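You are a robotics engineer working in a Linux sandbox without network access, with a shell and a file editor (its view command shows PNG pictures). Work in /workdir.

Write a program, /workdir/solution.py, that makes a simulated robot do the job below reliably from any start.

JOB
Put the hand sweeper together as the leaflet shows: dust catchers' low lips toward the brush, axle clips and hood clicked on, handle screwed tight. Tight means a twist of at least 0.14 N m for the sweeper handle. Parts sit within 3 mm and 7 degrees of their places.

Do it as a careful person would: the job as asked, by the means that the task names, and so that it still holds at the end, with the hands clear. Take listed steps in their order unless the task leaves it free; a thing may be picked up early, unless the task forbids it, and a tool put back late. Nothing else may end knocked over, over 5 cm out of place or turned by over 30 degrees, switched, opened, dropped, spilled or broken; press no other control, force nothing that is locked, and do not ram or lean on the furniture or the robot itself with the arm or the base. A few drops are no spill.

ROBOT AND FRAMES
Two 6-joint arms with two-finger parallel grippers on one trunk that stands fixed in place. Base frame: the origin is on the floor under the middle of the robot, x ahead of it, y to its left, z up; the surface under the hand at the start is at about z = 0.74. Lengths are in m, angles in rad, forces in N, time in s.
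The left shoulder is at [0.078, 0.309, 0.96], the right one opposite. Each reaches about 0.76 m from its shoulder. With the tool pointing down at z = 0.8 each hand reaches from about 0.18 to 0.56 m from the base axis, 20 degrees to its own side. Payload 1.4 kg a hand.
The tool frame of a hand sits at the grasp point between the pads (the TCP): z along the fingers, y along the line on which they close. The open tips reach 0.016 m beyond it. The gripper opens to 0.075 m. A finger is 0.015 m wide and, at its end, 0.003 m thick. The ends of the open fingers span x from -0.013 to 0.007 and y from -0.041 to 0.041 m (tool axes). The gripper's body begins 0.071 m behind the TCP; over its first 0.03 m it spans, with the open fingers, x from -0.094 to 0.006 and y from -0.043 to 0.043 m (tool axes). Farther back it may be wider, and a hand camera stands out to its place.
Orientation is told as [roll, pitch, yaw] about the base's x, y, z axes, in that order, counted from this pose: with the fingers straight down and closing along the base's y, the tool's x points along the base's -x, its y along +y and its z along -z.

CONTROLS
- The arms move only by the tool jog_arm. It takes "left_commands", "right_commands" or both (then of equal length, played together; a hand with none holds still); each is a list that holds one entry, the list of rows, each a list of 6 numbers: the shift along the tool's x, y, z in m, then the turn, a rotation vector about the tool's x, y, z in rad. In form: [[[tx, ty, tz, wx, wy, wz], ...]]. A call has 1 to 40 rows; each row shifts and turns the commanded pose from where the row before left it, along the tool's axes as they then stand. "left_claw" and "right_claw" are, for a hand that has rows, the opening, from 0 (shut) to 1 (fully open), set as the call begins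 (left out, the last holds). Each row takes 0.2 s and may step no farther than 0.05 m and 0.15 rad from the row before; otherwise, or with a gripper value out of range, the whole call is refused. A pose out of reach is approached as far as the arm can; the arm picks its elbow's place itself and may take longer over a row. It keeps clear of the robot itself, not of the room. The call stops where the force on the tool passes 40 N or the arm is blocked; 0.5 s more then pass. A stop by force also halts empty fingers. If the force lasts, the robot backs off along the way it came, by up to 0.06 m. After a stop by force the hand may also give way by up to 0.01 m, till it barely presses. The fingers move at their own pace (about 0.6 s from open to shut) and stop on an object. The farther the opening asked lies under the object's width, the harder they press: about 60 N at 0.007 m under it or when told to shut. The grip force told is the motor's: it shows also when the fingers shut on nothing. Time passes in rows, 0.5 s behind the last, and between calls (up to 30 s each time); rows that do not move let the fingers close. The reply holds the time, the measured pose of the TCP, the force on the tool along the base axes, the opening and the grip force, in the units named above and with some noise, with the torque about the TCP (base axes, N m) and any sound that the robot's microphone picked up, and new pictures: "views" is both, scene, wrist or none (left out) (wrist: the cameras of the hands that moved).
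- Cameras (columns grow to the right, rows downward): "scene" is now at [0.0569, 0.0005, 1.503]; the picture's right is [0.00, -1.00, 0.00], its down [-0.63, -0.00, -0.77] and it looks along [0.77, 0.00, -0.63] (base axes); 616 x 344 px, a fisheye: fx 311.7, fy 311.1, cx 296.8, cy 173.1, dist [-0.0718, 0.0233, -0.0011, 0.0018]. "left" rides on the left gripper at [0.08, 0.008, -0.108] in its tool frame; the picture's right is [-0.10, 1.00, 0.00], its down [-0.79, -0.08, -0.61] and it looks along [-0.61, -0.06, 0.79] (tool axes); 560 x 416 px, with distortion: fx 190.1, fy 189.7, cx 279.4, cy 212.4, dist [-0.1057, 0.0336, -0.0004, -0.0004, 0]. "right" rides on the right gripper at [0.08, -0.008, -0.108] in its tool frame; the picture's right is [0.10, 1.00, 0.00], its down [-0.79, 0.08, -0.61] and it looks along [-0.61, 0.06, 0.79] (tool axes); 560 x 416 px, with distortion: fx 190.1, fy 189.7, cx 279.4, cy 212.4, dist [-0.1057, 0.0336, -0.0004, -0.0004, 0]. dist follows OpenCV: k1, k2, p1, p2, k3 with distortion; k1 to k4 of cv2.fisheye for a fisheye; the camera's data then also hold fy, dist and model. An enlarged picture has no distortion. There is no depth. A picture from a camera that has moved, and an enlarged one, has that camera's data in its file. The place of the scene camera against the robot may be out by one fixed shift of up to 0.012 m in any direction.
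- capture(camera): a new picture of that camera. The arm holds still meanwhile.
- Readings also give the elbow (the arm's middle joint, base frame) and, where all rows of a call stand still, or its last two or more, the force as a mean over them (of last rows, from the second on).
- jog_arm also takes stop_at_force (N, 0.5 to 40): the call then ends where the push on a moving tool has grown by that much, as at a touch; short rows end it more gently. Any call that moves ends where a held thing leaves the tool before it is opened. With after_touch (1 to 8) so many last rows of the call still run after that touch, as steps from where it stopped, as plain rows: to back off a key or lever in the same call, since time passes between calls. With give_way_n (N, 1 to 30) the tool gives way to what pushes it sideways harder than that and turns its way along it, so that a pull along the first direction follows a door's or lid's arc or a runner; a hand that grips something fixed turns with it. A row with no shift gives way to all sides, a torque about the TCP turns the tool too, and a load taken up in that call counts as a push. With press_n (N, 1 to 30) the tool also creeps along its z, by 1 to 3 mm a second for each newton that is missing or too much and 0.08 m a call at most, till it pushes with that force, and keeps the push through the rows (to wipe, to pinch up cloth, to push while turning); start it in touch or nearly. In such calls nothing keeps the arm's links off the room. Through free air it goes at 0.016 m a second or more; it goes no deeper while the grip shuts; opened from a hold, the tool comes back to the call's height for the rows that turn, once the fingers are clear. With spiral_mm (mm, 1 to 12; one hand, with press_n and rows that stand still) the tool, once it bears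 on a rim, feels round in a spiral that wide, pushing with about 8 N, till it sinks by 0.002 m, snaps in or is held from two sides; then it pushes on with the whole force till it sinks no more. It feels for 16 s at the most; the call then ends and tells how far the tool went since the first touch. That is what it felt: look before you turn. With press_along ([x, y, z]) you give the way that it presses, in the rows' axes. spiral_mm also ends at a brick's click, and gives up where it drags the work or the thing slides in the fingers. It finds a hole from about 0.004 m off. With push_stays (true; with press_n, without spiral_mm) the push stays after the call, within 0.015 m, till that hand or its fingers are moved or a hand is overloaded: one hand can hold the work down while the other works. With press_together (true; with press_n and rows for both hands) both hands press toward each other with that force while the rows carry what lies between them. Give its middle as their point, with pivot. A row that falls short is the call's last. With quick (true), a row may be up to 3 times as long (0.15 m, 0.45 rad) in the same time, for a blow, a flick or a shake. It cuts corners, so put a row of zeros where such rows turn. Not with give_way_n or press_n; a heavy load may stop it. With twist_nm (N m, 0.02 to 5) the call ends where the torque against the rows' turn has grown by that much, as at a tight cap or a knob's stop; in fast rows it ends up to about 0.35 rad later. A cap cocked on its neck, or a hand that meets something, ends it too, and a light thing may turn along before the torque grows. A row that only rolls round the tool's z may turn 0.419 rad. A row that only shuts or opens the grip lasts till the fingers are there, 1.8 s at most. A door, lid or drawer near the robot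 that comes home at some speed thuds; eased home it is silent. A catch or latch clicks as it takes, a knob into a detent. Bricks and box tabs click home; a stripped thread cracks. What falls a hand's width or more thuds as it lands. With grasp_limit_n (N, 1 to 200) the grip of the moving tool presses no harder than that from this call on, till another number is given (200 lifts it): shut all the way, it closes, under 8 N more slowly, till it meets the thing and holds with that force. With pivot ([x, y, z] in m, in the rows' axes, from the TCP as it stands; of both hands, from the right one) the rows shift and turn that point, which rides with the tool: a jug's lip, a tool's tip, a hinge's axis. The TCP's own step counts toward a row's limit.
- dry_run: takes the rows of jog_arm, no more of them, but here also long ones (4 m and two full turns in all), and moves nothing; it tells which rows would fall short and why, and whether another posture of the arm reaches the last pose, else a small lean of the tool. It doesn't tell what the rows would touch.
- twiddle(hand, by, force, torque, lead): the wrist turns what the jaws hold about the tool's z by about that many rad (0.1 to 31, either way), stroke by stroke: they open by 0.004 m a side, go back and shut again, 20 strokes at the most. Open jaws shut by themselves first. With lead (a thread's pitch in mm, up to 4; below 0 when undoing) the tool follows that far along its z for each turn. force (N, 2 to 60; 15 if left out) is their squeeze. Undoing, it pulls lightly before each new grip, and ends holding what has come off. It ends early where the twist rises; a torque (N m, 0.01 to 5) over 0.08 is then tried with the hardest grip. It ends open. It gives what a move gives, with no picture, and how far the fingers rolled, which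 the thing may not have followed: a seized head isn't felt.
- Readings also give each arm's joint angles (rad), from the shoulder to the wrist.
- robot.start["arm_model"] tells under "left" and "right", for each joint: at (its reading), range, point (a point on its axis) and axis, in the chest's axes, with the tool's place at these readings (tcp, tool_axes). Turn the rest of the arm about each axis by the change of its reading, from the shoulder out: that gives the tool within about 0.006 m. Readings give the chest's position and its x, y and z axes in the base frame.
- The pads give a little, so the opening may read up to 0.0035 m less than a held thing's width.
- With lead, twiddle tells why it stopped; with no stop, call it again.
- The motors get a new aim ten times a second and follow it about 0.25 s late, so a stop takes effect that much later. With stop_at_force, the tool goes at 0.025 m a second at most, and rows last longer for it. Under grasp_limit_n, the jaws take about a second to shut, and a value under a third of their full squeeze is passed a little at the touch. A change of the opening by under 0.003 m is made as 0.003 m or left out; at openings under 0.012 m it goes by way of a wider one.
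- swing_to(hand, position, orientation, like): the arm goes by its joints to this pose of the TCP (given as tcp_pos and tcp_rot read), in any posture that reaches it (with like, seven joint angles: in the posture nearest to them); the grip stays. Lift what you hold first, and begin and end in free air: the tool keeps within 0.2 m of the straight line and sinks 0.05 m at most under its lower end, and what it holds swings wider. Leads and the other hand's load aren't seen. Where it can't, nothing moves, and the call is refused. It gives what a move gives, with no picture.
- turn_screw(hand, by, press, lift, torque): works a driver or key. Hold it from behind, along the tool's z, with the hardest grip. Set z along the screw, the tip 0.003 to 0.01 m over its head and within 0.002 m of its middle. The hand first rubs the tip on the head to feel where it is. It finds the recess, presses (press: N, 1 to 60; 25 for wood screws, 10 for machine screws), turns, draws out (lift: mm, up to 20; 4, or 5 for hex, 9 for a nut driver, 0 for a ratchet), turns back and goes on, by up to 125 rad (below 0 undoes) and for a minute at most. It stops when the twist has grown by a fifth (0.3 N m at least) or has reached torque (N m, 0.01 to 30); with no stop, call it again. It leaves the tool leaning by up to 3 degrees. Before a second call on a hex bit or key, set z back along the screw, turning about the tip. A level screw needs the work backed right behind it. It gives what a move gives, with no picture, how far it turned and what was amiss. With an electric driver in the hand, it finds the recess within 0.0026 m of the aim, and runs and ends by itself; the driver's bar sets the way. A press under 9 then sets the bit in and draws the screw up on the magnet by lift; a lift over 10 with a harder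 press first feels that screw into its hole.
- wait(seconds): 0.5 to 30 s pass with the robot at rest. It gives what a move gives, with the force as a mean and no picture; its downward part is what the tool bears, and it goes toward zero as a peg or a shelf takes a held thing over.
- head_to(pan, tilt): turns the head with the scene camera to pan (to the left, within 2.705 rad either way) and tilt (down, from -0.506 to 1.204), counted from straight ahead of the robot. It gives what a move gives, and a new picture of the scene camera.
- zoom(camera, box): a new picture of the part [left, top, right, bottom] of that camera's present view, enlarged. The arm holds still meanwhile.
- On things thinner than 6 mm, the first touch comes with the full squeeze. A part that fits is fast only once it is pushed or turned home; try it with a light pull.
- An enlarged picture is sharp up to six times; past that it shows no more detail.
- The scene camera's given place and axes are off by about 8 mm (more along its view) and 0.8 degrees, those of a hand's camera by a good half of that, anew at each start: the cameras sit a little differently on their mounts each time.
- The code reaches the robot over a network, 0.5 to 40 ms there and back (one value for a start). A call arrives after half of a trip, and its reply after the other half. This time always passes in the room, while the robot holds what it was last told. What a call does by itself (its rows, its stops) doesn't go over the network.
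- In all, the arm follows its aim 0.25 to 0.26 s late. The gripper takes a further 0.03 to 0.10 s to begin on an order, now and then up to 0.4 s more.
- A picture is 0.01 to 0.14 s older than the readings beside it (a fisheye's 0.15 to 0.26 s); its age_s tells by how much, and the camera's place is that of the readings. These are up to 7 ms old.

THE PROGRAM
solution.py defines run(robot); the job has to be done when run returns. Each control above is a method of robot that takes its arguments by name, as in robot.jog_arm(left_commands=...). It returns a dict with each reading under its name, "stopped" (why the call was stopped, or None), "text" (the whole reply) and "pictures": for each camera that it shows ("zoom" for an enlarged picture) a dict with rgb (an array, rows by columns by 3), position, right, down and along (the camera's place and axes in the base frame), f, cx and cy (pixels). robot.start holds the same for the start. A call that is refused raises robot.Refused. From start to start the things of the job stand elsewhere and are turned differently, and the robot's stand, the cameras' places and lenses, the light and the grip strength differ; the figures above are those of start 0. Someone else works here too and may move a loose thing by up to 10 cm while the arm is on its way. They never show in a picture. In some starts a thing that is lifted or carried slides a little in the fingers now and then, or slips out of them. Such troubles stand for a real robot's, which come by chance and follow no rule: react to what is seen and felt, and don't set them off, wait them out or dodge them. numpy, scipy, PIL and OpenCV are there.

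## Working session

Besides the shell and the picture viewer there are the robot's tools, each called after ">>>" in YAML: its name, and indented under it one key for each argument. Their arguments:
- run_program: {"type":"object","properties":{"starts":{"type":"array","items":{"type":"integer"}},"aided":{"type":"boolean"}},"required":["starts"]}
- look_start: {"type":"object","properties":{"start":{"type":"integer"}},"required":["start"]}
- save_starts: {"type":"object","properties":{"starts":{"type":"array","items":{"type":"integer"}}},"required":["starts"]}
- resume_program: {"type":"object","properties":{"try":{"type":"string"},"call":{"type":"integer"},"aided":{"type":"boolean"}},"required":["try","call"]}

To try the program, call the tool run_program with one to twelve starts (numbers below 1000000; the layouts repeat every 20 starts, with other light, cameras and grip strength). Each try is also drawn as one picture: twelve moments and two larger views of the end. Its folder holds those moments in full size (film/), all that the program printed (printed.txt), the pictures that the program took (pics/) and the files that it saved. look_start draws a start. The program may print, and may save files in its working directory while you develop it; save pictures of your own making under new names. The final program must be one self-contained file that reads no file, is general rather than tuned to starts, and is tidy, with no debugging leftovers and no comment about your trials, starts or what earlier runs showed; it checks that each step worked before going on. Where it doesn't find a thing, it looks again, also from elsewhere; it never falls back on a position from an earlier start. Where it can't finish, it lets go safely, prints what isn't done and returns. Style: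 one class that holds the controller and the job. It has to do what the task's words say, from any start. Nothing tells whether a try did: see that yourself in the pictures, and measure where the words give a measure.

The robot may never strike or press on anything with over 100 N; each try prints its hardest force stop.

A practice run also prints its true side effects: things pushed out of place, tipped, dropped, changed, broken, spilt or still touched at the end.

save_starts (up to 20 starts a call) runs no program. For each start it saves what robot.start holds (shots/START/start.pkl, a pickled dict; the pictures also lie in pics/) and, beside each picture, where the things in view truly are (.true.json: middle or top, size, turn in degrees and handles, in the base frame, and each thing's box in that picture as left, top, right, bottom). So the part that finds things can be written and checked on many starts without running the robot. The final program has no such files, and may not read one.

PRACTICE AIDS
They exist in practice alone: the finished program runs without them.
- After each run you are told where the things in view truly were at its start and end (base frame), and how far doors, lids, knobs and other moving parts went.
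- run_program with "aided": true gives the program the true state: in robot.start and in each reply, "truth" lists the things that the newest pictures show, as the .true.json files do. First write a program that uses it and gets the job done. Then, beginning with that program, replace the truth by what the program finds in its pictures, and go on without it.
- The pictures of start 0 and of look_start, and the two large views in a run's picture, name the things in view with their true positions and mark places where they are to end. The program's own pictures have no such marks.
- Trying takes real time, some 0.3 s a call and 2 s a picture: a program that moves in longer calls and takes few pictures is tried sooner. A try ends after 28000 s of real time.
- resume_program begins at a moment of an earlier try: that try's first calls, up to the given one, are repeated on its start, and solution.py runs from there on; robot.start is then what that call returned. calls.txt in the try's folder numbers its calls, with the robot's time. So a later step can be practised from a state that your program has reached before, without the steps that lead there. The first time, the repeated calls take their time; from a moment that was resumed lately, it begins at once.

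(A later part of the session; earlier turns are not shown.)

```bash
cd /workdir; cat src/a_geom.py src/b_model.py
```

```text
import collections
import contextlib
import functools
import itertools
import math
from types import SimpleNamespace

import cv2
import numpy as np
from scipy.spatial.transform import Rotation

X, Y, Z = np.eye(3)


# ---------------------------------------------------------------- rigid motions

def turn(vector):
    """Rotation matrix of a rotation vector given in degrees."""
    return Rotation.from_rotvec(np.array(vector, float), degrees=True).as_matrix()


def turn_of(matrix):
    """Rotation vector, in degrees, of a rotation matrix or a pose."""
    return Rotation.from_matrix(matrix[:3, :3]).as_rotvec(degrees=True)


def pose(place=(0, 0, 0), axes=np.eye(3)):
    result = np.eye(4)
    result[:3, :3], result[:3, 3] = axes, place
    return result


def inverse(a):
    return pose(-a[:3, :3].T @ a[:3, 3], a[:3, :3].T)


def carry(a, points):
    return np.asarray(points, float) @ a[:3, :3].T + a[:3, 3]


def shifted(a, shift):
    return pose(a[:3, 3] + shift, a[:3, :3])


def turned(a, vector, about=None):
    """Pose a, turned by a rotation vector about a point (its own origin if none)."""
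    about = a[:3, 3] if about is None else np.asarray(about, float)
    return pose(about, turn(vector)) @ pose(-about) @ a


def screw(six):
    return pose(six[:3], turn(six[3:]))


def screw_of(a):
    return np.r_[a[:3, 3], turn_of(a)]


def gap(a, b):
    """Shift and turn, along the common axes, that take pose a to pose b."""
    return np.r_[b[:3, 3] - a[:3, 3], turn_of(b[:3, :3] @ a[:3, :3].T)]


def unit(v):
    v = np.asarray(v, float)
    return v / (np.linalg.norm(v, axis=-1, keepdims=True) + 1e-12)


def norm(v):
    return float(np.linalg.norm(v))


# ---------------------------------------------------------------- shapes

WOOD, GREY, YELLOW, BLUE, WHITE, RED, BLACK, STEEL, TABLE, OLIVE, UNKNOWN = range(11)
PAINTS = np.array([[170, 140, 100], [98, 103, 112], [210, 175, 45], [55, 92, 145],
                   [180, 180, 176], [170, 50, 50], [36, 36, 38], [135, 135, 135],
                   [105, 125, 145], [110, 90, 40], [90, 90, 90]], float)
VIVID = (YELLOW, BLUE)
# How the paints look, in light and in shade, once the board is brought to its own colour.
PALETTE = [(WOOD, (170, 140, 100)), (WOOD, (90, 70, 48)), (WHITE, (110, 113, 92)), (WHITE, (190, 195, 160)),
           (YELLOW, (85, 58, 12)), (YELLOW, (200, 158, 50)), (YELLOW, (225, 183, 90)), (RED, (90, 28, 14)),
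           (RED, (170, 75, 60)), (RED, (205, 135, 122)), (TABLE, (134, 152, 143)), (TABLE, (80, 94, 92)),
           (BLUE, (35, 42, 60)), (BLUE, (55, 85, 115)), (BLUE, (86, 116, 152)), (BLACK, (30, 26, 22)),
           (BLACK, (42, 42, 36)), (GREY, (88, 90, 86))]


def loft(lower, upper, paint, round_=False, drawn=True):
    """A convex solid between two rings of points. Only drawn solids give edges to fit."""
    lower, upper = np.array(lower, float), np.array(upper, float)
    count = len(lower)
    corners = np.r_[lower, upper]
    low2, up2 = np.roll(lower, -1, 0), np.roll(upper, -1, 0)
    normals = unit(np.r_[np.cross(up2 - lower, upper - low2),
                         [np.cross(lower, low2).sum(0), np.cross(upper, up2).sum(0)]])
    anchors = np.r_[(lower + low2 + upper + up2) / 4, [lower.mean(0), upper.mean(0)]]
    normals *= np.sign(((anchors - corners.mean(0)) * normals).sum(1))[:, None]
    sides = normals[:count]
    caps = [np.tile(normals[count + i], (count, 1)) for i in (0, 1)]
    edges = np.concatenate([np.stack([lower, low2, sides, caps[0]], 1),
                            np.stack([upper, up2, sides, caps[1]], 1),
                            np.stack([lower, upper, sides, np.roll(sides, 1, 0)], 1)])
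    smooth = np.r_[np.zeros(2 * count, bool), np.full(count, round_)]
    keep = slice(None) if drawn else slice(0)
    return SimpleNamespace(planes=np.c_[normals, (normals * anchors).sum(1)], corners=corners,
                           edges=edges[keep], smooth=smooth[keep], paint=paint)


def box(xs, ys, zs, paint, drawn=True):
    ring = [(xs[0], ys[0]), (xs[1], ys[0]), (xs[1], ys[1]), (xs[0], ys[1])]
    return loft(*[[(x, y, z) for x, y in ring] for z in zs], paint, drawn=drawn)


def prism(outline, ys, paint):
    """An outline of (x, z) points, drawn out along y."""
    return loft(*[[(x, y, z) for x, z in outline] for y in ys], paint)


def rod(axis, through, ends, radii, paint, sides=24, drawn=True, rims=(True, True)):
    """A cylinder or cone along axis 0, 1 or 2. rims tells which of its ends show as edges."""
    angles = (np.arange(sides) + 0.5) * 2 * np.pi / sides
    rings = [np.roll(np.c_[np.full(sides, end), r * np.cos(angles), r * np.sin(angles)], axis, 1)
             + through for end, r in zip(ends, np.broadcast_to(radii, 2))]
    solid = loft(*rings, paint, round_=True)
    keep = np.repeat([*rims, True], sides) & drawn
    solid.edges, solid.smooth = solid.edges[keep], solid.smooth[keep]
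    return solid


def around(middle, half):
    return middle - half, middle + half


def shape(solids):
    """Solids packed into arrays for ray casting."""
    most = max(len(s.planes) for s in solids)
    dots = np.concatenate([np.linspace(a, b, int(norm(b - a) / 10) + 2) for s in solids for a, b in s.edges[:, :2]]
                          + [s.corners for s in solids])
    return SimpleNamespace(
        dots=dots[np.unique(np.rint(dots / 3), axis=0, return_index=True)[1]],
        planes=np.array([np.r_[s.planes, np.tile(s.planes[-1], (most - len(s.planes), 1))]
                         for s in solids], np.float32),
        low=np.array([s.corners.min(0) for s in solids], np.float32),
        high=np.array([s.corners.max(0) for s in solids], np.float32),
        middle=(dots.min(0) + dots.max(0)) / 2, hulls=[s.corners for s in solids],
        edges=np.concatenate([s.edges for s in solids]),
        smooth=np.concatenate([s.smooth for s in solids]),
        paints=np.array([s.paint for s in solids]))


def cast(bodies, origin, rays):
    """Depth, surface normal, paint and body number where rays first meet (shape, pose) bodies."""
    depth, normal = np.full(len(rays), 1e5), np.tile(Z, (len(rays), 1))
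    paint, owner = np.full(len(rays), TABLE), np.full(len(rays), -1)
    for number, (form, place) in enumerate(bodies):
        start = carry(inverse(place), origin).astype(np.float32)
        ways = (rays @ place[:3, :3] + 1e-9).astype(np.float32)
        a, b = (form.low.min(0) - start) / ways, (form.high.max(0) - start) / ways
        near = np.flatnonzero(np.minimum(a, b).max(1).clip(0) <= np.maximum(a, b).min(1))
        enter, leave = np.float32(0), np.float32(1e5)
        for k in range(3):
            a = (form.low[:, k] - start[k]) / ways[near, k, None]
            b = (form.high[:, k] - start[k]) / ways[near, k, None]
            enter, leave = np.maximum(enter, np.minimum(a, b)), np.minimum(leave, np.maximum(a, b))
        ray, solid = np.nonzero(enter <= leave)
        ray = near[ray]
        slope = np.einsum('pkc,pc->pk', form.planes[solid, :, :3], ways[ray])
        reach = (form.planes[:, :, 3] - form.planes[:, :, :3] @ start)[solid] / (slope + 1e-12)
        entries = np.where(slope < 0, reach, -1e9)
        face, first = entries.argmax(1), entries.max(1)
        hit = (first <= np.where(slope >= 0, reach, 1e9).min(1)) & (first > 0) & (first < depth[ray])
        order = np.flatnonzero(hit)
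        order = order[np.argsort(-first[order])]
        ray, solid = ray[order], solid[order]
        depth[ray], paint[ray], owner[ray] = first[order], form.paints[solid], number
        normal[ray] = form.planes[solid, face[order], :3] @ place[:3, :3].T
    return depth, normal, paint, owner


def clearance(bodies, points, radii, far=12.0):
    """The least room between balls and (shape, pose) bodies, told up to far."""
    least, radii = far, np.broadcast_to(radii, len(points))
    for form, place in bodies:
        local, reach = carry(inverse(place), points), far + radii[:, None]
        near = np.flatnonzero(((local > form.low.min(0) - reach) & (local < form.high.max(0) + reach)).all(1))
        local = local[near]
        outside = np.maximum(form.low - local[:, None], local[:, None] - form.high).clip(0)
        apart = np.linalg.norm(outside, axis=2)
        point, solid = np.nonzero(apart < reach[near])
        if len(point):
            planes = form.planes[solid]
            depth = (np.einsum('pkc,pc->pk', planes[:, :, :3], local[point]) - planes[:, :, 3]).max(1)
            room = np.where(depth > 0, np.maximum(depth, apart[point, solid]), depth)
            least = min(least, float((room - radii[near[point]]).min()))
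    return least


# ---------------------------------------------------------------- the kit (mm)
# The board's axes are the working frame: x away from the robot, y to its left, z up from its top.

SIDES = (1, -1)
ORIGIN = (0, 0, 0)
BOARD_HALF = np.array([160, 410])
TABLE_TOP = -9
NEST = (40, 0, 0)
AXLE_HEIGHT = 20.5
WHEEL_STANDS = [(-110.5, y, AXLE_HEIGHT) for y in (90, 30, -30, -90)]
ROLLER_STAND = (-120.5, -265.3, 20.2)
COMB_STANDS = [(-55.1, -265.4, 2), (-15.1, -265.4, 2)]
HANDLE_STAND = (125, -365, 4)
SEARCHED = (200, 500)


def board_shape():
    solids = [box((-160, 160), (-410, 410), (TABLE_TOP, 0), WOOD),
              box((-159, 159), (-409, 409), (-40, -0.5), WOOD, drawn=False),
              box((-260, 420), (-600, 700), (-40, TABLE_TOP), TABLE, drawn=False),
              box((-68, -2.2), around(-265.4, 85.2), (0, 9.7), WOOD),
              box(around(HANDLE_STAND[0], 20.1), around(HANDLE_STAND[1], 20.1), (0, 15.7), WOOD)]
    cradles = [(stand, 7.5, 13.6) for stand in WHEEL_STANDS] + [(ROLLER_STAND, 76, 82.2)]
    for s in SIDES:
        for t in SIDES:
            solids += [box((NEST[0] + t * 76.9, NEST[0] + t * 86.3), (s * 85.3, s * 106.7), (0, 9.7), WOOD),
                       box((NEST[0] + t * 51.4, NEST[0] + t * 72.8), (s * 110.7, s * 120.2), (0, 9.7), WOOD),
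                       box(around(60 + t * 25, 11.7), (-245 + s * 45.4, -245 + s * 66), (0, 7.3), WOOD)]
        for (x, y, _), inner, outer in cradles:
            ys = (y + s * inner, y + s * outer)
            solids.append(box(around(x, 9.7), ys, (0, 17.5), WOOD))
            solids += [box((x + t * 4.5, x + t * 9.7), ys, (17.5, 22.6), WOOD) for t in SIDES]
    return shape(solids)


def frame_shape():
    solids = []
    for s in SIDES:
        solids += [box((s * 72.1, s * 76), (-110, 110), (0, 28), GREY),
                   box((s * 30, s * 72.1), (-76, 76), (0, 4), GREY),
                   box((-72.1, 72.1), (s * 107, s * 110), (0, 28), GREY)]
        for ys, notches in (((s * 76, s * 86.1), (-36, 0, 36)), ((s * 102, s * 107), (-36, 36))):
            solids.append(box((-72.1, 72.1), ys, (0, 17.7), GREY))
            starts = [(-72.1, -72.1)] + [(x + 3.4, x + 5) for x in notches]
            ends = [(x - 3.4, x - 5) for x in notches] + [(72.1, 72.1)]
            for (a, a_top), (b, b_top) in zip(starts, ends):
                solids.append(prism([(a, 17.7), (b, 17.7), (b, 26), (b_top, 28), (a_top, 28), (a, 26)], ys, GREY))
        for t in SIDES:
            peg, ys = (t * 58, s * 81, 0), (s * 71, s * 76)
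            solids += [rod(2, peg, (28, 31.8), 2.4, GREY, 12), rod(2, peg, (31.8, 34.6), (2.4, 1.2), GREY, 12),
                       box(around(t * 25, 4.55), ys, (0, 16), GREY)]
            cheek = ((4.55, 16), (1.8, 16), (1.8, 26), (2.9, 28), (4.55, 28))
            solids += [prism([(t * 25 + u * x, z) for x, z in cheek], ys, GREY) for u in SIDES]
    return shape(solids)


def wheel_shape():
    return shape([rod(1, ORIGIN, (-4, 4), 20, BLACK), rod(1, ORIGIN, (-6.6, 6.6), 14.6, WHITE),
                  rod(1, ORIGIN, (-12.3, 12.3), 3, STEEL, 12)]
                 + [rod(1, ORIGIN, (s * 4, s * 6), (20, 18), BLACK) for s in SIDES])


def roller_shape():
    return shape([rod(1, ORIGIN, (-50, 50), 18.5, BLACK, rims=(False, False)),
                  rod(1, ORIGIN, (-68, 68), 8.1, YELLOW), rod(1, ORIGIN, (-74.9, 74.9), 7.3, BLACK),
                  rod(1, ORIGIN, (-83.6, 83.6), 3, STEEL, 12)]
                 + [rod(1, ORIGIN, (s * 68, s * 69.7), (8.1, 7.35), YELLOW) for s in SIDES]
                 + [rod(1, ORIGIN, (s * 83.6, s * 84.8), (3, 2), STEEL, 12) for s in SIDES])


def clip_shape():
    return shape([box((-68.1, 68.1), (-4.9, 4.9), (0, 5.8), YELLOW),
                  box((-15.8, 15.8), (-2.7, 2.7), (5.8, 24.6), YELLOW)]
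                 + [box(around(x, 2.3), (-4, 4), (-3, 0), YELLOW) for x in (-36, 0, 36)]
                 + [rod(2, (s * 58, 0, 0), (-0.02, 5.82), 2.8, BLACK, 12) for s in SIDES])


def comb_shape():
    return shape([box((-1.45, 1.45), (-75.5, 75.5), (8, 17.9), BLUE),
                  box((-1.45, 1.45), (-15.8, 15.8), (17.9, 35.9), BLUE),
                  box((-1, 1), (-70, 70), (0, 8), UNKNOWN, drawn=False)]
                 + [box((-1.45, 1.45), (s * 70, s * 75.4), (0, 8), BLUE) for s in SIDES])


def catcher_shape():
    """Its low lip is at +x."""
    return shape([box((-20.35, 20.35), (-74.9, 74.9), (0, 2), WHITE),
                  box((-20.35, -18), (-74.9, 74.9), (2, 22), WHITE),
                  box((18, 20.35), (-74.9, 74.9), (2, 6.7), WHITE),
                  box((-17.4, 12), (-2.3, 2.3), (2, 45.9), WHITE)]
                 + [box((-18, 18), (s * 72.6, s * 74.9), (2, 22), WHITE) for s in SIDES])


def hood_shape():
    rings = [[(x, y, z), (-x, y, z), (-x, -y, z), (x, -y, z)] for x, y, z in ((79.4, 113.9, 0.5), (78.4, 112.3, 36.8))]
    return shape([loft(*rings, RED), rod(2, ORIGIN, (36.8, 56.5), 13.8, BLACK, rims=(True, False)),
                  rod(2, ORIGIN, (56.5, 56.6), 13.8, STEEL), rod(2, ORIGIN, (56.6, 56.65), 7.2, BLACK)])


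def handle_shape():
    """From the tip of its thread upward."""
    profile = [((0, 2), (3.3, 4.8), BLACK, (True, False)), ((2, 12), 4.8, BLACK, (False, False)),
               ((12, 23), 11, STEEL, (True, False)), ((23, 27.5), (11, 8), STEEL, (False, False)),
               ((27.5, 53), 8, STEEL, (False, False)), ((53, 56), (12.2, 13.2), BLACK, (True, False)),
               ((56, 128), 13.2, BLACK, (False, False)), ((128, 133), (13.2, 9.6), BLACK, (False, True))]
    return shape([rod(2, ORIGIN, ends, radii, paint, rims=rims) for ends, radii, paint, rims in profile])


# ---------------------------------------------------------------- hands and arms

DOWN = np.diag([-1.0, 1.0, -1.0])
PAD = np.array([-2.0, 0.0, 10.0])
FINGER_FRONT = 6.5
FINGER_CUTS = np.array([(16, -6.8, 2.45), (-11.5, -26.5, 7.35), (-38, -43, 18.4), (-60, -93, 27.4)])  # z, back, thick
FRICTION = np.array([7.5, 11.0, 8.5, 6.5, 5.5, 5.0]) / 1000
BACKLASH = 0.004
STIFFNESS = np.array([80.0, 80.0, 80.0, 10.0, 10.0, 10.0])
JOINT_LOW = np.array([-2.5, -1.5, 0.2, -1.27, -1.5, -2.04])
JOINT_HIGH = np.array([2.5, 2.0, 2.75, 1.76, 1.5, 2.04])


@functools.lru_cache(maxsize=64)
def hand_shape(opening):
    solids = [box((-94, 10), (-46, 46), (-101, -62), UNKNOWN, drawn=False),
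              rod(2, (-44.5, 0, 0), (-270, -101), 42, UNKNOWN, 12, drawn=False),
              box((-15, 85), (-14, 14), (-142, -116), UNKNOWN, drawn=False),
              box((72, 110), (-24, 24), (-138, -109), UNKNOWN, drawn=False)]
    for s in SIDES:
        inner = s * (opening / 2 + 0.23)
        rings = [[(FINGER_FRONT, inner, z), (FINGER_FRONT, inner + s * thick, z),
                  (back, inner + s * thick, z), (back, inner, z)] for z, back, thick in FINGER_CUTS]
        solids += [loft(a, b, BLACK) for a, b in zip(rings, rings[1:])]
        solids.append(box((-94, 10), (inner - s * 3, inner + s * 28), (-72, -52), UNKNOWN, drawn=False))
    return shape(solids)


@functools.lru_cache(maxsize=None)
def hand_balls(opening):
    """Centres and radii of balls that cover the hand, in the tool's axes."""
    balls = [(86, y, -116, 15) for y in (-14, -5, 5, 14)] + [(x, 0, -122, 12) for x in range(0, 80, 15)]
    balls += [(-44.5, 0, -125, 46), (-44.5, 0, -166, 68), (-44.5, 0, -215, 50), (-44.5, 0, -260, 44)]
    balls += [(x, y, z, 11) for x in np.linspace(-87, 0, 7) for y in np.linspace(-38, 38, 6) for z in (-72, -95)]
    for z in (16, 14, 11, 8, 4, 0, -5, -11, -18, -25, -32, -39, -46, -53, -60, -68):
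        back, thick = (np.interp(-z, -FINGER_CUTS[:, 0], FINGER_CUTS[:, k]) for k in (1, 2))
        balls += [(x, s * (opening / 2 + out), z, max(-z - 5, 0) / 15) for s in SIDES for out in (0, thick)
                  for x in np.linspace(back, FINGER_FRONT, 4 + int(-back / 12))]
    balls = np.array(balls, float)
    return balls[:, :3], balls[:, 3]


TIPS = hand_balls(0)[0][:, 2] > 5
JAW_PLAY = 13


def first_joint(side):
    return np.array([60.0, 300.0 if side == 'left' else -300.0, 960.0])


def joints_of(side, tool):
    """The six joint angles for a tool pose in the base frame, and how far the arm stretches for it."""
    x, y, z = tool[:3, :3].T
    wrist = tool[:3, 3] - 166.1 * z - 44.5 * x - first_joint(side)
    swing = math.atan2(wrist[1], wrist[0])
    out = np.array([math.cos(swing), math.sin(swing), 0])
    pitch = math.atan2(z @ out, z[2]) % math.tau
    far, high = wrist @ out - 20 - 74 * math.sin(pitch), wrist[2] - 74 * math.cos(pitch)
    stretch = math.hypot(far, high)
    elbow = math.acos(max(-1, min(0.975, (stretch ** 2 - 264 ** 2 - 252.2 ** 2) / (2 * 264 * 252.2))))
    shoulder = math.atan2(far, high) - math.atan2(252.2 * math.sin(elbow), 264 + 252.2 * math.cos(elbow))
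    hinge = Z * math.sin(pitch) - out * math.cos(pitch)
    aside = math.asin(max(-1, min(1, z[1] * out[0] - z[0] * out[1])))
    return np.array([swing, shoulder, elbow, pitch - shoulder - elbow, aside,
                     math.atan2(-y @ hinge, -x @ hinge)]), stretch


def tool_of(side, joints):
    a = np.degrees(joints)
    links = ((first_joint(side), Z), (20 * X, Y), (264 * Z, Y), (252.2 * Z, Y), (74 * Z, -X), (166.1 * Z, -Z))
    turns = turn([axis * angle for (_, axis), angle in zip(links, a)])
    tool = np.eye(4)
    for (offset, _), axes in zip(links, turns):
        tool = tool @ pose(offset, axes)
    return tool @ pose(44.5 * X)


def trunk_room(side, joints):
    """How near the hand's camera and body come to the space that the robot keeps clear round its trunk."""
    centres = carry(tool_of(side, joints), [(87, 0, -117), (-49, 0, -78)])
    beyond = np.c_[centres[:, 0], np.abs(centres[:, 1]), centres[:, 2]] - (159, 276, 853)
    return (np.linalg.norm(beyond.clip(0), axis=1) - (17, 70)).min()


def give(side, joints, point, push):
    """How far the aim must lie beyond the springy joints for a point of the tool to push upward (N)."""
    tool = tool_of(side, joints) @ pose(point)
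    rates = np.array([gap(tool, tool_of(side, joints + nudge) @ pose(point)) for nudge in np.eye(6) * 1e-5]) * 1e5
    return push * rates[:, 2] / 1000 / STIFFNESS


# ---------------------------------------------------------------- kinds of parts

PITCHES = (-20, -10, 0, 10, 20, 30, 40, 48)
FIRST_TURN = 30
HALF_TURN = pose(axes=turn(180 * Z))


def grasps(deepest, closing, approach, width, final=False, cost=0.0, pitches=PITCHES, liked=15, leeway=25):
    """Ways to hold a part, each a tool pose in its axes, with the fingertips reaching as far as deepest."""
    found = []
    for y in (closing, -closing):
        for pitch in pitches:
            axes = np.array([np.cross(y, approach), y, approach]).T @ turn(-pitch * Y)
            beyond = max((np.array([x, 0, FINGER_CUTS[0, 0]]) - PAD) @ axes.T @ approach
                         for x in (FINGER_FRONT, FINGER_CUTS[0, 1]))
            found.append(SimpleNamespace(tool=pose(deepest - axes @ PAD - beyond * approach, axes), width=width,
                                         way=approach, final=final, onward=[],
                                         cost=cost + ((pitch - liked) / leeway) ** 2))
    return found


def altered(thing, **changes):
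    return SimpleNamespace(**{**vars(thing), **changes})


def eased(form, holds):
    """Holds on the ends of a tab, each moved up the tab till the open fingers clear the bar under it."""
    for hold in holds:
        centres, radii = hand_balls(round(hold.width + JAW_PLAY))
        for up in range(6):
            tool = shifted(hold.tool, up * Z)
            room = clearance([(form, pose())], carry(tool, centres), radii, 3)
            if room == 3:
                break
        if room > 1.5:
            yield altered(hold, tool=tool, cost=hold.cost + up / 4 + 3 * (3 - room))


def kind(name, form, paints, lies, holds, goals, period=180, spin=None, lean=(3, 3), entry=10, drop=0,
         down=4.3, clicks=False, leaning=(), flat=(), weight=0.0):
    """A kind of part.

    lies are its resting poses on a flat top, period the yaw after which it looks the same, and spin the axis
    that it is round about. goals are its places in the frame. It first meets the frame at entry above them,
    counts as in once the arm reads less than down, and is let go at drop above them.
    """
    flat, leaning = list(flat or lies[:1]), list(leaning)
    twins = [pose(axes=turn(yaw * Z) @ turn(roll * Y)) for yaw in range(0, 360, 15 if spin == 2 else period)
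             for roll in ((0, -15, 15, -30, 30) if spin == 1 else (0,))]
    return SimpleNamespace(**locals())


def lying(height, axis=Z, angle=0):
    return pose((0, 0, height), turn(axis * angle))


WHEEL = kind('wheel', wheel_shape(), [BLACK], [lying(20), lying(11.5, X, 70), lying(11.5, X, -70)],
             grasps((0, 0, 5), Y, -Z, 13.2, final=True, pitches=(0, 10, 20, 30))
             + [hold for s in SIDES for hold in grasps((0, s * 6, 0), X, s * Y, 40, cost=2)],
             [pose((x, y, AXLE_HEIGHT)) for y in (94, -94) for x in (36, -36)],
             spin=1, entry=28, drop=3.5, down=9)
ROLLER = kind('brush roller', roller_shape(), [BLACK], [lying(18.5)],
              grasps((0, 0, -8), X, -Z, 37, final=True, liked=10),
              [pose((0, 0, AXLE_HEIGHT))], spin=1, entry=15, weight=0.3)
ON_ITS_SIDE = [lying(5.2, X, 96.5), lying(5.2, X, -96.5)]
CLIP = kind('axle clip', clip_shape(), [YELLOW], ON_ITS_SIDE + [lying(7.3)],
            grasps((0, 0, 9), Y, -Z, 5.4, final=True, liked=10, leeway=13)
            + [hold for s in SIDES for x in (-58, -48, 48, 58) for hold in grasps((x, s * 3.4, 2.9), Z, s * Y, 5.8)]
            + [hold for roll, z in ((0, 10), (50, 12), (-50, 12), (90, 15), (-90, 15), (110, 16), (-110, 16))
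               for hold in eased(clip_shape(), grasps((0, 2.2 * np.sign(roll), z), X, turn(roll * X) @ -Z, 31.6,
                                                      cost=2 + (z > 15), pitches=PITCHES + (43, 46, 50, 53, 56)))],
            [pose((0, y, 28)) for y in (81, -81)], lean=(14, 3), entry=10, clicks=True,
            leaning=[lying(5, X, roll) for roll in (62, -62)], flat=ON_ITS_SIDE + [lying(3)])
CATCHER = kind('dust catcher', catcher_shape(), [WHITE], [lying(0)],
               grasps((-2.7, 0, 29), Y, -Z, 4.6, final=True)
               + grasps((-2.7, 0, 29), X, -Z, 29.4, final=True, cost=3),
               [pose((51, 0, 4), turn(180 * Z)), pose((-51, 0, 4))], period=360, lean=(3, 12), entry=31, down=6)
ON_ITS_FACE = [shifted(lying(1.5, Y, s * 90), -s * 18 * X) for s in SIDES]
COMB = kind('brush comb', comb_shape(), [BLUE], ON_ITS_FACE + [lying(0)],
            grasps((0, 0, 21), Y, -Z, 31.6, final=True) + grasps((0, 0, 21), X, -Z, 2.9, final=True, cost=3)
            + [hold for s in SIDES for y in (-50, 50) for hold in grasps((s * 1.7, y, 9), Z, s * X, 17.9, cost=3)]
            + [hold for s in SIDES for hold in eased(comb_shape(), grasps((s * 1.7, 0, 27), Y, s * X, 31.6, cost=2))],
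            [pose((x, 0, 16)) for x in (25, -25)], entry=18, drop=1.5, down=5.3, flat=ON_ITS_FACE)
HOOD = kind('hood', hood_shape(), [RED], [lying(0)],
            [hold for yaw in range(0, 180, 30) for hold in
             grasps((0, 0, 39), turn(yaw * Z) @ Y, -Z, 28, final=True, cost=min(yaw, 180 - yaw) / 30,
                    liked=10, leeway=9)],
            [pose((0, 0, 22))], entry=10, clicks=True, weight=2.1)
HANDLE = kind('handle', handle_shape(), [BLACK], [lying(11, Y, 86)],
              [SimpleNamespace(tool=pose(72 * Z, axes) @ pose((5, 0, -2)), width=26.8, way=axes[:, 2], final=True,
                               onward=[pose(axes=turn(-FIRST_TURN * Z))], cost=((tilt - 55) / 20) ** 2)
               for tilt in (45, 55, 65) for axes in [turn(-tilt * Y) @ DOWN]]
              + [hold for way in (X, Y, -X) for hold in grasps(10 * way + 108 * Z, np.cross(Z, way), way, 26.8, cost=2)],
              [pose((0, 0, 65.8))], period=360, spin=2, entry=13, drop=7.3, down=10, leaning=[lying(0)], weight=0.45)
LEAFLET = (WHEEL, ROLLER, CLIP, CATCHER, COMB, HOOD, HANDLE)


def pushed(form, place, touch, step):
    """The pose of a body on a flat top after a point of it has been pushed along by a small step."""
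    middle = carry(place, form.middle)
    spread = np.linalg.norm((carry(place, form.dots) - middle)[:, :2], axis=1).mean()
    lever = np.cross(Z, touch - middle) / spread
    slide = np.linalg.solve(np.eye(3) + np.outer(lever, lever), step)
    return shifted(turned(place, Z * math.degrees(lever @ slide / spread), middle), slide)


def upright(sort, place, up=Z):
    """The same pose of a round part, rolled so that its z is as near to up as can be."""
    if sort.spin != 1 or abs(place[:3, 1] @ up) > 0.99:
        return place
    y = place[:3, 1]
    x = unit(np.cross(y, up))
    return pose(place[:3, 3], np.array([x, y, np.cross(x, y)]).T)
```

```bash
cd /workdir; cat src/c_vision.py
```

```text
# ---------------------------------------------------------------- pictures

FACET = 4.5


def view_of(picture):
    """A picture with its lens and the camera's pose as the robot reports it."""
    axes = np.array([picture['right'], picture['down'], picture['along']], float).T
    told = pose(np.array(picture['position']) * 1000, Rotation.from_matrix(axes).as_matrix())
    rgb = np.asarray(picture['rgb'], np.float32)
    return SimpleNamespace(
        rgb=rgb, size=np.array(rgb.shape[1::-1]), told=told, pose=told,
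        focal=np.array([picture['f'], picture.get('fy', picture['f'])]),
        centre=np.array([picture['cx'], picture['cy']]),
        model=picture.get('model'), dist=picture.get('dist'), hidden_by=[])


def to_pixels(view, local):
    """Pixels of points given in the camera's axes."""
    flat = local[..., :2] / np.maximum(local[..., 2:], 1e-3)
    r2, k = (flat ** 2).sum(-1, keepdims=True), view.dist
    if view.model == 'fisheye':
        r = np.sqrt(r2) + 1e-9
        t = np.arctan(r)
        flat = flat * t / r * (1 + k[0] * t ** 2 + k[1] * t ** 4 + k[2] * t ** 6 + k[3] * t ** 8)
    elif view.model:
        mixed = 2 * flat[..., :1] * flat[..., 1:] * [k[2], k[3]] + (r2 + 2 * flat ** 2) * [k[3], k[2]]
        flat = flat * (1 + k[0] * r2 + k[1] * r2 ** 2 + k[4] * r2 ** 3) + mixed
    return flat * view.focal + view.centre


def pixels_of(view, points):
    return to_pixels(view, carry(inverse(view.pose), points))


def inside(view, pixels, margin=3):
    return ((pixels >= margin) & (pixels <= view.size - 1 - margin)).all(-1)


def colours_at(image, pixels):
    flat = pixels.reshape(-1, 2).astype(np.float32)
    count = len(flat)
    flat = np.resize(flat, (count // 1024 + 1, 1024, 2))
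    found = cv2.remap(image, flat, None, cv2.INTER_LINEAR, borderMode=cv2.BORDER_REPLICATE)
    return found.reshape(-1, image.shape[2])[:count].reshape(pixels.shape[:-1] + (image.shape[2],))


def colour_changes(paint, normal):
    """Two changes of colour to expect between pairs of surfaces, as shares of their brightness.

    The first holds in even light. The second tells vivid paints from others by hue, whatever the light,
    and lets steel gleam before whatever lies beyond the board.
    """
    plain = PAINTS[paint]
    shaded = plain * (0.58 + 0.42 * normal[..., 2:])
    even = by_hue = shaded[1] - shaded[0]
    for own, sign in ((0, -1), (1, 1)):
        other, vivid = unit(plain[1 - own]), np.isin(paint[own], VIVID)[:, None]
        hue = plain[own] - (plain[own] * other).sum(1, keepdims=True) * other
        by_hue = np.where(vivid, sign * 1.5 * hue, by_hue)
        even = np.where(vivid & (paint[0] == paint[1])[:, None], 0.6 * even, even)
    shiny = (paint == STEEL) & (paint[::-1] == TABLE)
    by_hue = np.where(shiny.any(0)[:, None], np.where(shiny[1], 1, -1)[:, None] * (1.3 * PAINTS[STEEL] - PAINTS[TABLE]), by_hue)
    return np.stack([even, by_hue], 1) / (np.linalg.norm(shaded.sum(0), axis=1) / 2 + 40)[:, None, None]


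def edge_samples(view, bodies, others, spacing=5.0, most=1500):
    """Points on the visible edges of bodies, with the change of colour expected across each."""
    eye, found = view.pose[:3, 3], []
    for form, place in bodies:
        a, b = carry(place, form.edges[:, 0]), carry(place, form.edges[:, 1])
        front = np.einsum('ekc,ec->ek', form.edges[:, 2:] @ place[:3, :3].T, eye - a) > 0
        wanted = np.where(form.smooth, front[:, 0] != front[:, 1], front.any(1))
        counts = np.linalg.norm(np.cross(unit(a - eye), unit(b - eye)), axis=1) * view.focal[0] / spacing
        counts = (counts + np.arange(len(a)) * 0.618 % 1).astype(int) * wanted
        edge = np.repeat(np.arange(len(a)), counts)
        share = (np.arange(len(edge)) - (np.cumsum(counts) - counts)[edge] + 0.5) / counts[edge]
        found.append(np.c_[a[edge] + share[:, None] * (b - a)[edge], unit(b - a)[edge],
                           np.where(form.smooth[edge], FACET, 0.5)])
    found = np.concatenate(found)
    local = carry(inverse(view.pose), found[:, :3])
    found = found[(local[:, 2] > 0.4 * np.linalg.norm(local, axis=1)) & inside(view, to_pixels(view, local))]
    if len(found) > 3 * most:
        found = found[np.linspace(0, len(found) - 1, 3 * most).astype(int)]
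    points, along = found[:, :3], found[:, 3:6]
    distance, sight = np.linalg.norm(points - eye, axis=1), unit(points - eye)
    aside = unit(np.cross(sight, along)) / view.focal[0]
    count = len(points)
    depth, normal, paint, _ = cast(list(bodies) + list(others), eye,
                                   unit(np.concatenate([sight + k * aside for k in (-0.1, 0.1, -1.5, 1.5)])))
    depth, paint, normal = depth.reshape(4, count), paint.reshape(4, count), normal.reshape(4, count, 3)
    change, beyond = colour_changes(paint[:2], normal[:2]), colour_changes(paint[2:], normal[2:])
    contrast = np.linalg.norm(change, axis=2).max(1)
    wide = (beyond * unit(change)).sum(2).max(1) > 0.6 * contrast
    good = ((np.abs(depth[:2].min(0) - distance) < found[:, 6] + distance / view.focal[0]) & (contrast > 0.12)
            & wide & (paint != UNKNOWN).all(0))
    pixels = pixels_of(view, points[good])
    tangent = unit(pixels_of(view, points[good] + 0.01 * along[good]) - pixels)
    across = tangent[:, ::-1] * [1, -1]
    across *= np.sign((across * (pixels_of(view, points[good] + aside[good]) - pixels)).sum(1))[:, None]
    return SimpleNamespace(points=points[good], pixels=pixels, across=across, change=unit(change[good]),
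                           weight=np.minimum(contrast[good] / 0.4, 1))


def edge_candidates(view, samples, reach, blur=0.8):
    """Offsets and strengths of the picture's edges along each sample's normal."""
    steps = np.arange(-reach - 1, reach + 1.01, 0.5)
    along = samples.across[:, ::-1] * [1, -1]
    line = samples.pixels[:, None] + steps[:, None] * samples.across[:, None]
    image = cv2.GaussianBlur(view.rgb, (0, 0), blur)
    colours = sum(colours_at(image, line + k * along[:, None]) for k in (-1.5, 0, 1.5)) / 3
    slope = np.einsum('nsc,nkc->nsk', colours[:, 2:] - colours[:, :-2], samples.change).max(2)
    left, mid, right = slope[:, :-2], slope[:, 1:-1], slope[:, 2:]
    relative = mid / (np.linalg.norm(colours[:, 2:-2], axis=2) + 40) * blur
    strength = np.where((mid > left) & (mid >= right) & (relative > 0.015),
                        relative / (np.abs(relative) + 0.06), 0)
    offset = steps[2:-2] + 0.25 * np.clip((left - right) / np.minimum(left - 2 * mid + right, -1e-6), -1, 1)
    best = np.argsort(-strength, axis=1)[:, :6]
    return np.take_along_axis(offset, best, 1), np.take_along_axis(strength, best, 1)


def pixel_motion(view, points, pivot):
    """How the pixels of points move with a small shift and turn along the axes of pivot."""
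    base, columns = pixels_of(view, points), []
    for k in range(6):
        nudge = pivot @ screw(np.eye(6)[k] * 0.01) @ inverse(pivot)
        columns.append((pixels_of(view, carry(nudge, points)) - base) / 0.01)
    return np.stack(columns, -1)


def moved(bodies, motion):
    return [(form, motion @ place) for form, place in bodies]


def rough_fit(view, bodies, others, pivot, spread, guesses=3):
    """Rigid motions of bodies, within spread, that lay their edges roughly on the picture's."""
    samples = edge_samples(view, bodies, others, 6.0)
    if len(samples.points) < 15:
        return [np.eye(4)]
    some = np.linspace(0, len(samples.points) - 1, min(len(samples.points), 350)).astype(int)
    motion = pixel_motion(view, samples.points[some], pivot) * spread
    flat = motion.reshape(-1, 6)
    sizes, ways = np.linalg.eigh(flat.T @ flat / len(some))
    sizes = np.sqrt(np.maximum(sizes, 1e-6))
    change = unit(samples.change[some].sum(1))
    wanted = (samples.across[some, :, None] * change[:, None]).reshape(-1, 6).astype(np.float32)
    chance = np.random.default_rng(0)
    found, width = np.zeros((1, 6)), np.ones(6)
    for blur, count, keep in ((5, 4000, 30), (3.5, 2000, 20), (2.2, 1500, 12), (1.4, 1200, 12)):
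        image = cv2.GaussianBlur(view.rgb, (0, 0), blur)
        scale = blur / 8 / (np.linalg.norm(image, axis=2, keepdims=True) + 40)
        slopes = np.dstack([cv2.Sobel(image, -1, 1, 0), cv2.Sobel(image, -1, 0, 1)]) * scale
        trials = np.r_[found, found[np.arange(count) % len(found)]
                       + (chance.normal(size=(count, 6)) * width) @ ways.T]
        at = np.rint(samples.pixels[some] + (trials @ flat.T).reshape(len(trials), -1, 2)).astype(int)
        at = np.clip(at, 0, view.size - 1)
        slope = np.einsum('knc,nc->kn', slopes[at[..., 1], at[..., 0]], wanted)
        score = (slope / (np.abs(slope) + 0.04)) @ samples.weight[some] / samples.weight[some].sum()
        order, found = np.argsort(0.002 * (trials ** 2).sum(1) - score), []
        for trial in trials[order[:400]]:
            if len(found) < keep and all(norm((trial - other) @ ways * sizes) > blur for other in found):
                found.append(trial)
        found, width = np.array(found), np.minimum(0.7, 0.5 * blur / sizes)
    return [pivot @ screw(trial * spread) @ inverse(pivot) for trial in found[:guesses]]


def match(candidates, expected, width):
    """The likeliest edge for each sample, as its offset and a weight."""
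    offset, strength = candidates
    worth = strength / (1 + ((offset - expected[:, None]) / width) ** 2) ** 2
    best = worth.argmax(1)[:, None]
    return np.take_along_axis(offset, best, 1)[:, 0], np.take_along_axis(worth, best, 1)[:, 0]


def fine_fit(views, bodies, others, pivot, spread, motion=np.eye(4), reaches=(6, 3), spacing=4.0):
    """The rigid motion of bodies that lays their edges on those of the pictures.

    spread is how far they may be from where they are given, along and about the axes of pivot.
    The result tells the motion, the share of the edges that were found, and the covariance that is left.
    """
    result = SimpleNamespace(motion=motion, share=0.0, count=0, doubt=np.diag(np.square(spread)))
    prior = np.diag(1 / np.square(spread))
    for reach in reaches:
        rows, weights, offsets, strengths = [], [], [], []
        for view in views:
            samples = edge_samples(view, moved(bodies, motion), others + view.hidden_by, spacing)
            if len(samples.points):
                rows.append(np.einsum('nck,nc->nk', pixel_motion(view, samples.points, motion @ pivot),
                                      samples.across))
                offset, strength = edge_candidates(view, samples, reach)
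                offsets.append(offset)
                strengths.append(strength)
                weights.append(samples.weight)
        if sum(map(len, rows)) < 8:
            return result
        rows, weights = np.concatenate(rows), np.concatenate(weights)
        candidates = np.concatenate(offsets), np.concatenate(strengths)
        so_far, step = screw_of(inverse(pivot) @ motion @ pivot), np.zeros(6)
        for width in np.geomspace(reach, 0.9, 9):
            offset, worth = match(candidates, rows @ step, width)
            weighted = rows.T * worth * weights / (1 + width)
            step = np.linalg.solve(weighted @ rows + prior, weighted @ offset - prior @ so_far)
        motion = screw(screw_of(motion @ pivot @ screw(step) @ inverse(pivot)))
        near = (np.abs(candidates[0] - (rows @ step)[:, None]) < 1.2) & (candidates[1] > 0.3)
        result = SimpleNamespace(motion=motion, share=near.any(1) @ weights / weights.sum(), count=len(rows),
                                 doubt=np.linalg.inv(weighted @ rows + prior))
    return result


def wide_fit(view, bodies, others, pivot, spread):
    """The best fit from several rough guesses."""
    guesses = [np.eye(4)] + rough_fit(view, bodies, others + view.hidden_by, pivot, spread)
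    best = max((fine_fit([view], bodies, others, pivot, spread, guess, (6,), 7.0) for guess in guesses),
               key=lambda fit: fit.share)
    return fine_fit([view], bodies, others, pivot, spread, best.motion, (5, 3))


def rays_of(view, pixels):
    """Directions, over the board, in which a camera sees these pixels."""
    flat = (pixels - view.centre) / view.focal
    for _ in range(12 if view.model else 0):
        flat = np.clip(flat + (pixels - to_pixels(view, np.c_[flat, np.ones(len(flat))])) / view.focal, -3, 3)
    return unit(np.c_[flat, np.ones(len(flat))]) @ view.pose[:3, :3].T


def tint(rgb):
    """Colour coordinates in which shade counts for little."""
    red, green, blue = np.moveaxis(np.log(np.asarray(rgb, float) + 8), -1, 0)
    return np.stack([1.5 * (red - green), blue - green, 0.3 * green], -1)


def paint_map(view, bodies, step):
    """For every step-th pixel: the paint seen there, and the place, paint and body that are expected."""
    grid = np.stack(np.meshgrid(*[np.arange(0, size, step) for size in view.size]), -1)
    rays = rays_of(view, grid.reshape(-1, 2))
    depth, normal, paint, owner = cast(bodies + view.hidden_by, view.pose[:3, 3], rays)
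    colours = cv2.GaussianBlur(view.rgb, (0, 0), 0.8)[::step, ::step].reshape(-1, 3)
    wood = (paint == WOOD) & (normal[:, 2] > 0.9)
    if wood.sum() > 200:
        colours = colours * PAINTS[WOOD] / np.median(colours[wood], axis=0)
    apart = np.linalg.norm(tint(colours)[:, None] - tint([rgb for _, rgb in PALETTE]), axis=2)
    seen, size = np.array([paint for paint, _ in PALETTE])[apart.argmin(1)], grid.shape[:2]
    seen[wood & (seen == TABLE)] = BLUE
    return SimpleNamespace(seen=seen.reshape(size),
                           places=(view.pose[:3, 3] + depth[:, None] * rays).reshape(size + (3,)),
                           expected=paint.reshape(size), hidden=(owner >= len(bodies)).reshape(size))


def silhouette(view, form, place, step):
    """A body's outline, filled, at every step-th pixel, and where its upper left corner lies."""
    hulls = [cv2.convexHull((pixels_of(view, carry(place, corners)) / step).astype(np.float32))[:, 0]
             for corners in form.hulls]
    corner = np.floor(np.concatenate(hulls).min(0)) - 1
    image = np.zeros(np.clip(np.concatenate(hulls).max(0) - corner + 3, 1, 600).astype(int)[::-1], np.uint8)
    for hull in hulls:
        cv2.fillConvexPoly(image, np.rint((hull - corner) * 16).astype(np.int32), 1, shift=4)
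    return image.astype(np.float32), corner


def sightings(view, kind, bodies, step=3):
    """Poses, the likeliest first, in which a part of this kind would explain paint that bodies don't."""
    paints = paint_map(view, bodies, step)
    explained = cv2.dilate(np.isin(paints.expected, kind.paints).astype(np.uint8), np.ones((3, 3))) > 0
    open_ = ~explained & ~paints.hidden
    mask = np.isin(paints.seen, kind.paints) & open_ & (np.abs(paints.places[..., :2]) < SEARCHED).all(2)
    mask = cv2.morphologyEx(mask.astype(np.uint8), cv2.MORPH_OPEN, np.ones((2, 2)))
    votes = np.where(mask > 0, 1, np.where(open_, -0.7, 0)).astype(np.float32)
    count, blobs = cv2.connectedComponents(cv2.dilate(mask, np.ones((5, 5))))
    sizes = np.bincount(blobs[mask > 0], minlength=count)
    eye, found = view.pose[:3, 3], []
    for blob in np.argsort(-sizes)[:4]:
        if sizes[blob] < 12:
            break
        chosen = (blobs == blob) & (mask > 0)
        rows, columns = np.nonzero(chosen)
        middle = np.median(paints.places[chosen], axis=0)
        floor = max(middle[2], 0)
        for lie in kind.lies + kind.leaning:
            for yaw in range(0, kind.period, 6):
                place = shifted(turned(lie, Z * yaw), [*middle[:2], floor])
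                image, corner = silhouette(view, kind.form, place, step)
                high, wide = image.shape
                if image.sum() < 4:
                    continue
                window = np.pad(votes, ((high, high), (wide, wide)))[rows.min():rows.max() + 2 * high,
                                                                     columns.min():columns.max() + 2 * wide]
                _, score, _, at = cv2.minMaxLoc(cv2.matchTemplate(window, image, cv2.TM_CCORR))
                slide = (np.array(at) + [columns.min() - wide, rows.min() - high] - corner) * step
                ray = rays_of(view, pixels_of(view, place[None, :3, 3]) + slide)[0]
                place[:3, 3] = eye + ray * (place[2, 3] - eye[2]) / min(ray[2], -0.05)
                found.append((score / math.sqrt(image.sum()), score / image.sum(), place))
    return [place for _, cover, place in sorted(found, key=lambda item: -item[0]) if cover > 0.15]


def rested(view, form, place, bodies):
    """A pose slid along the line of sight till the body lies on the others."""
    up = view.pose[:3, 3] - place[:3, 3]
    up /= up[2]
    place = shifted(place, up * (TABLE_TOP - carry(place, form.dots)[:, 2].min()))
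    for _ in range(45):
        if clearance(bodies, carry(place, form.dots), 0, 1) > -2.5:
            break
        place = shifted(place, 2 * up)
    return place


def weighed(fit, place, bonus=0.0):
    fit.pose, fit.worth = fit.motion @ place, (fit.share + bonus) * min(fit.count, 400) ** 0.2
    return fit


def fit_part(view, kind, place, bodies, shift, tilt):
    """A part's pose in a picture, from a guess that may be out by shift mm and, about its own axes, tilt degrees."""
    spread = np.r_[np.broadcast_to(shift, 3), np.broadcast_to(tilt, 3)].astype(float)
    if kind.spin is not None:
        spread[3 + kind.spin] = 0.01
    return weighed(wide_fit(view, [(kind.form, place)], bodies, place, spread), place)


def laid_flat(eye, kind, place):
    """The pose, on the same line of sight from eye, in which a part would lie flat on the board or the table."""
    place = upright(kind, place)
    lie = max(kind.lies, key=lambda lie: lie[2, :3] @ place[2, :3])
    (a, b), (c, d) = place[:2, :3] @ lie[:2, :3].T
    middle = carry(place, kind.form.middle)
    lie = turned(lie, Z * math.degrees(math.atan2(c - b, a + d)))
    height = carry(lie, kind.form.middle)[2] + TABLE_TOP * (np.abs(middle[:2]) > BOARD_HALF).any()
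    return shifted(lie, eye + (middle - eye) * (height - eye[2]) / (middle[2] - eye[2]) - carry(lie, kind.form.middle))


def fit_loose(view, kind, place, bodies, spread):
    """The best fit of a loose part: lying flat, which is likelier, or leaning on something."""
    fits, tried = [fit_part(view, kind, place, bodies, spread, (*kind.lean, spread))], []
    for flat in (laid_flat(view.pose[:3, 3], kind, guess) for guess in (fits[0].pose, place)):
        if all(norm(gap(flat, other)) > 2 for other in tried):
            tried.append(flat)
            fit = wide_fit(view, [(kind.form, flat)], bodies, pose(flat[:3, 3]), [spread, spread, .4, .7, .7, spread])
            dots = carry(fit.motion @ flat, kind.form.dots)
            fits.append(weighed(fit, flat, 0.07 if clearance(bodies, dots, 0, 1) > -2 else -0.1))
    return max(fits, key=lambda fit: fit.worth)


def spot(view, kind, bodies):
    """The best fit of a part of this kind that is in the picture and not among bodies, or None."""
    tried, fits = [], []
    for place in sightings(view, kind, bodies)[:60]:
        if len(tried) < 6 and all(norm(gap(place, b)[:3]) > 12 or norm(gap(place, b)[3:]) > 14 for b in tried):
            tried.append(place)
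            fits.append(fit_loose(view, kind, rested(view, kind.form, place, bodies), bodies, 3.5))
    for fit in sorted(fits, key=lambda fit: -fit.worth)[:2]:
        fits.append(fit_loose(view, kind, fit.pose, bodies, 3))
    return max(fits, key=lambda fit: fit.worth, default=None)
```

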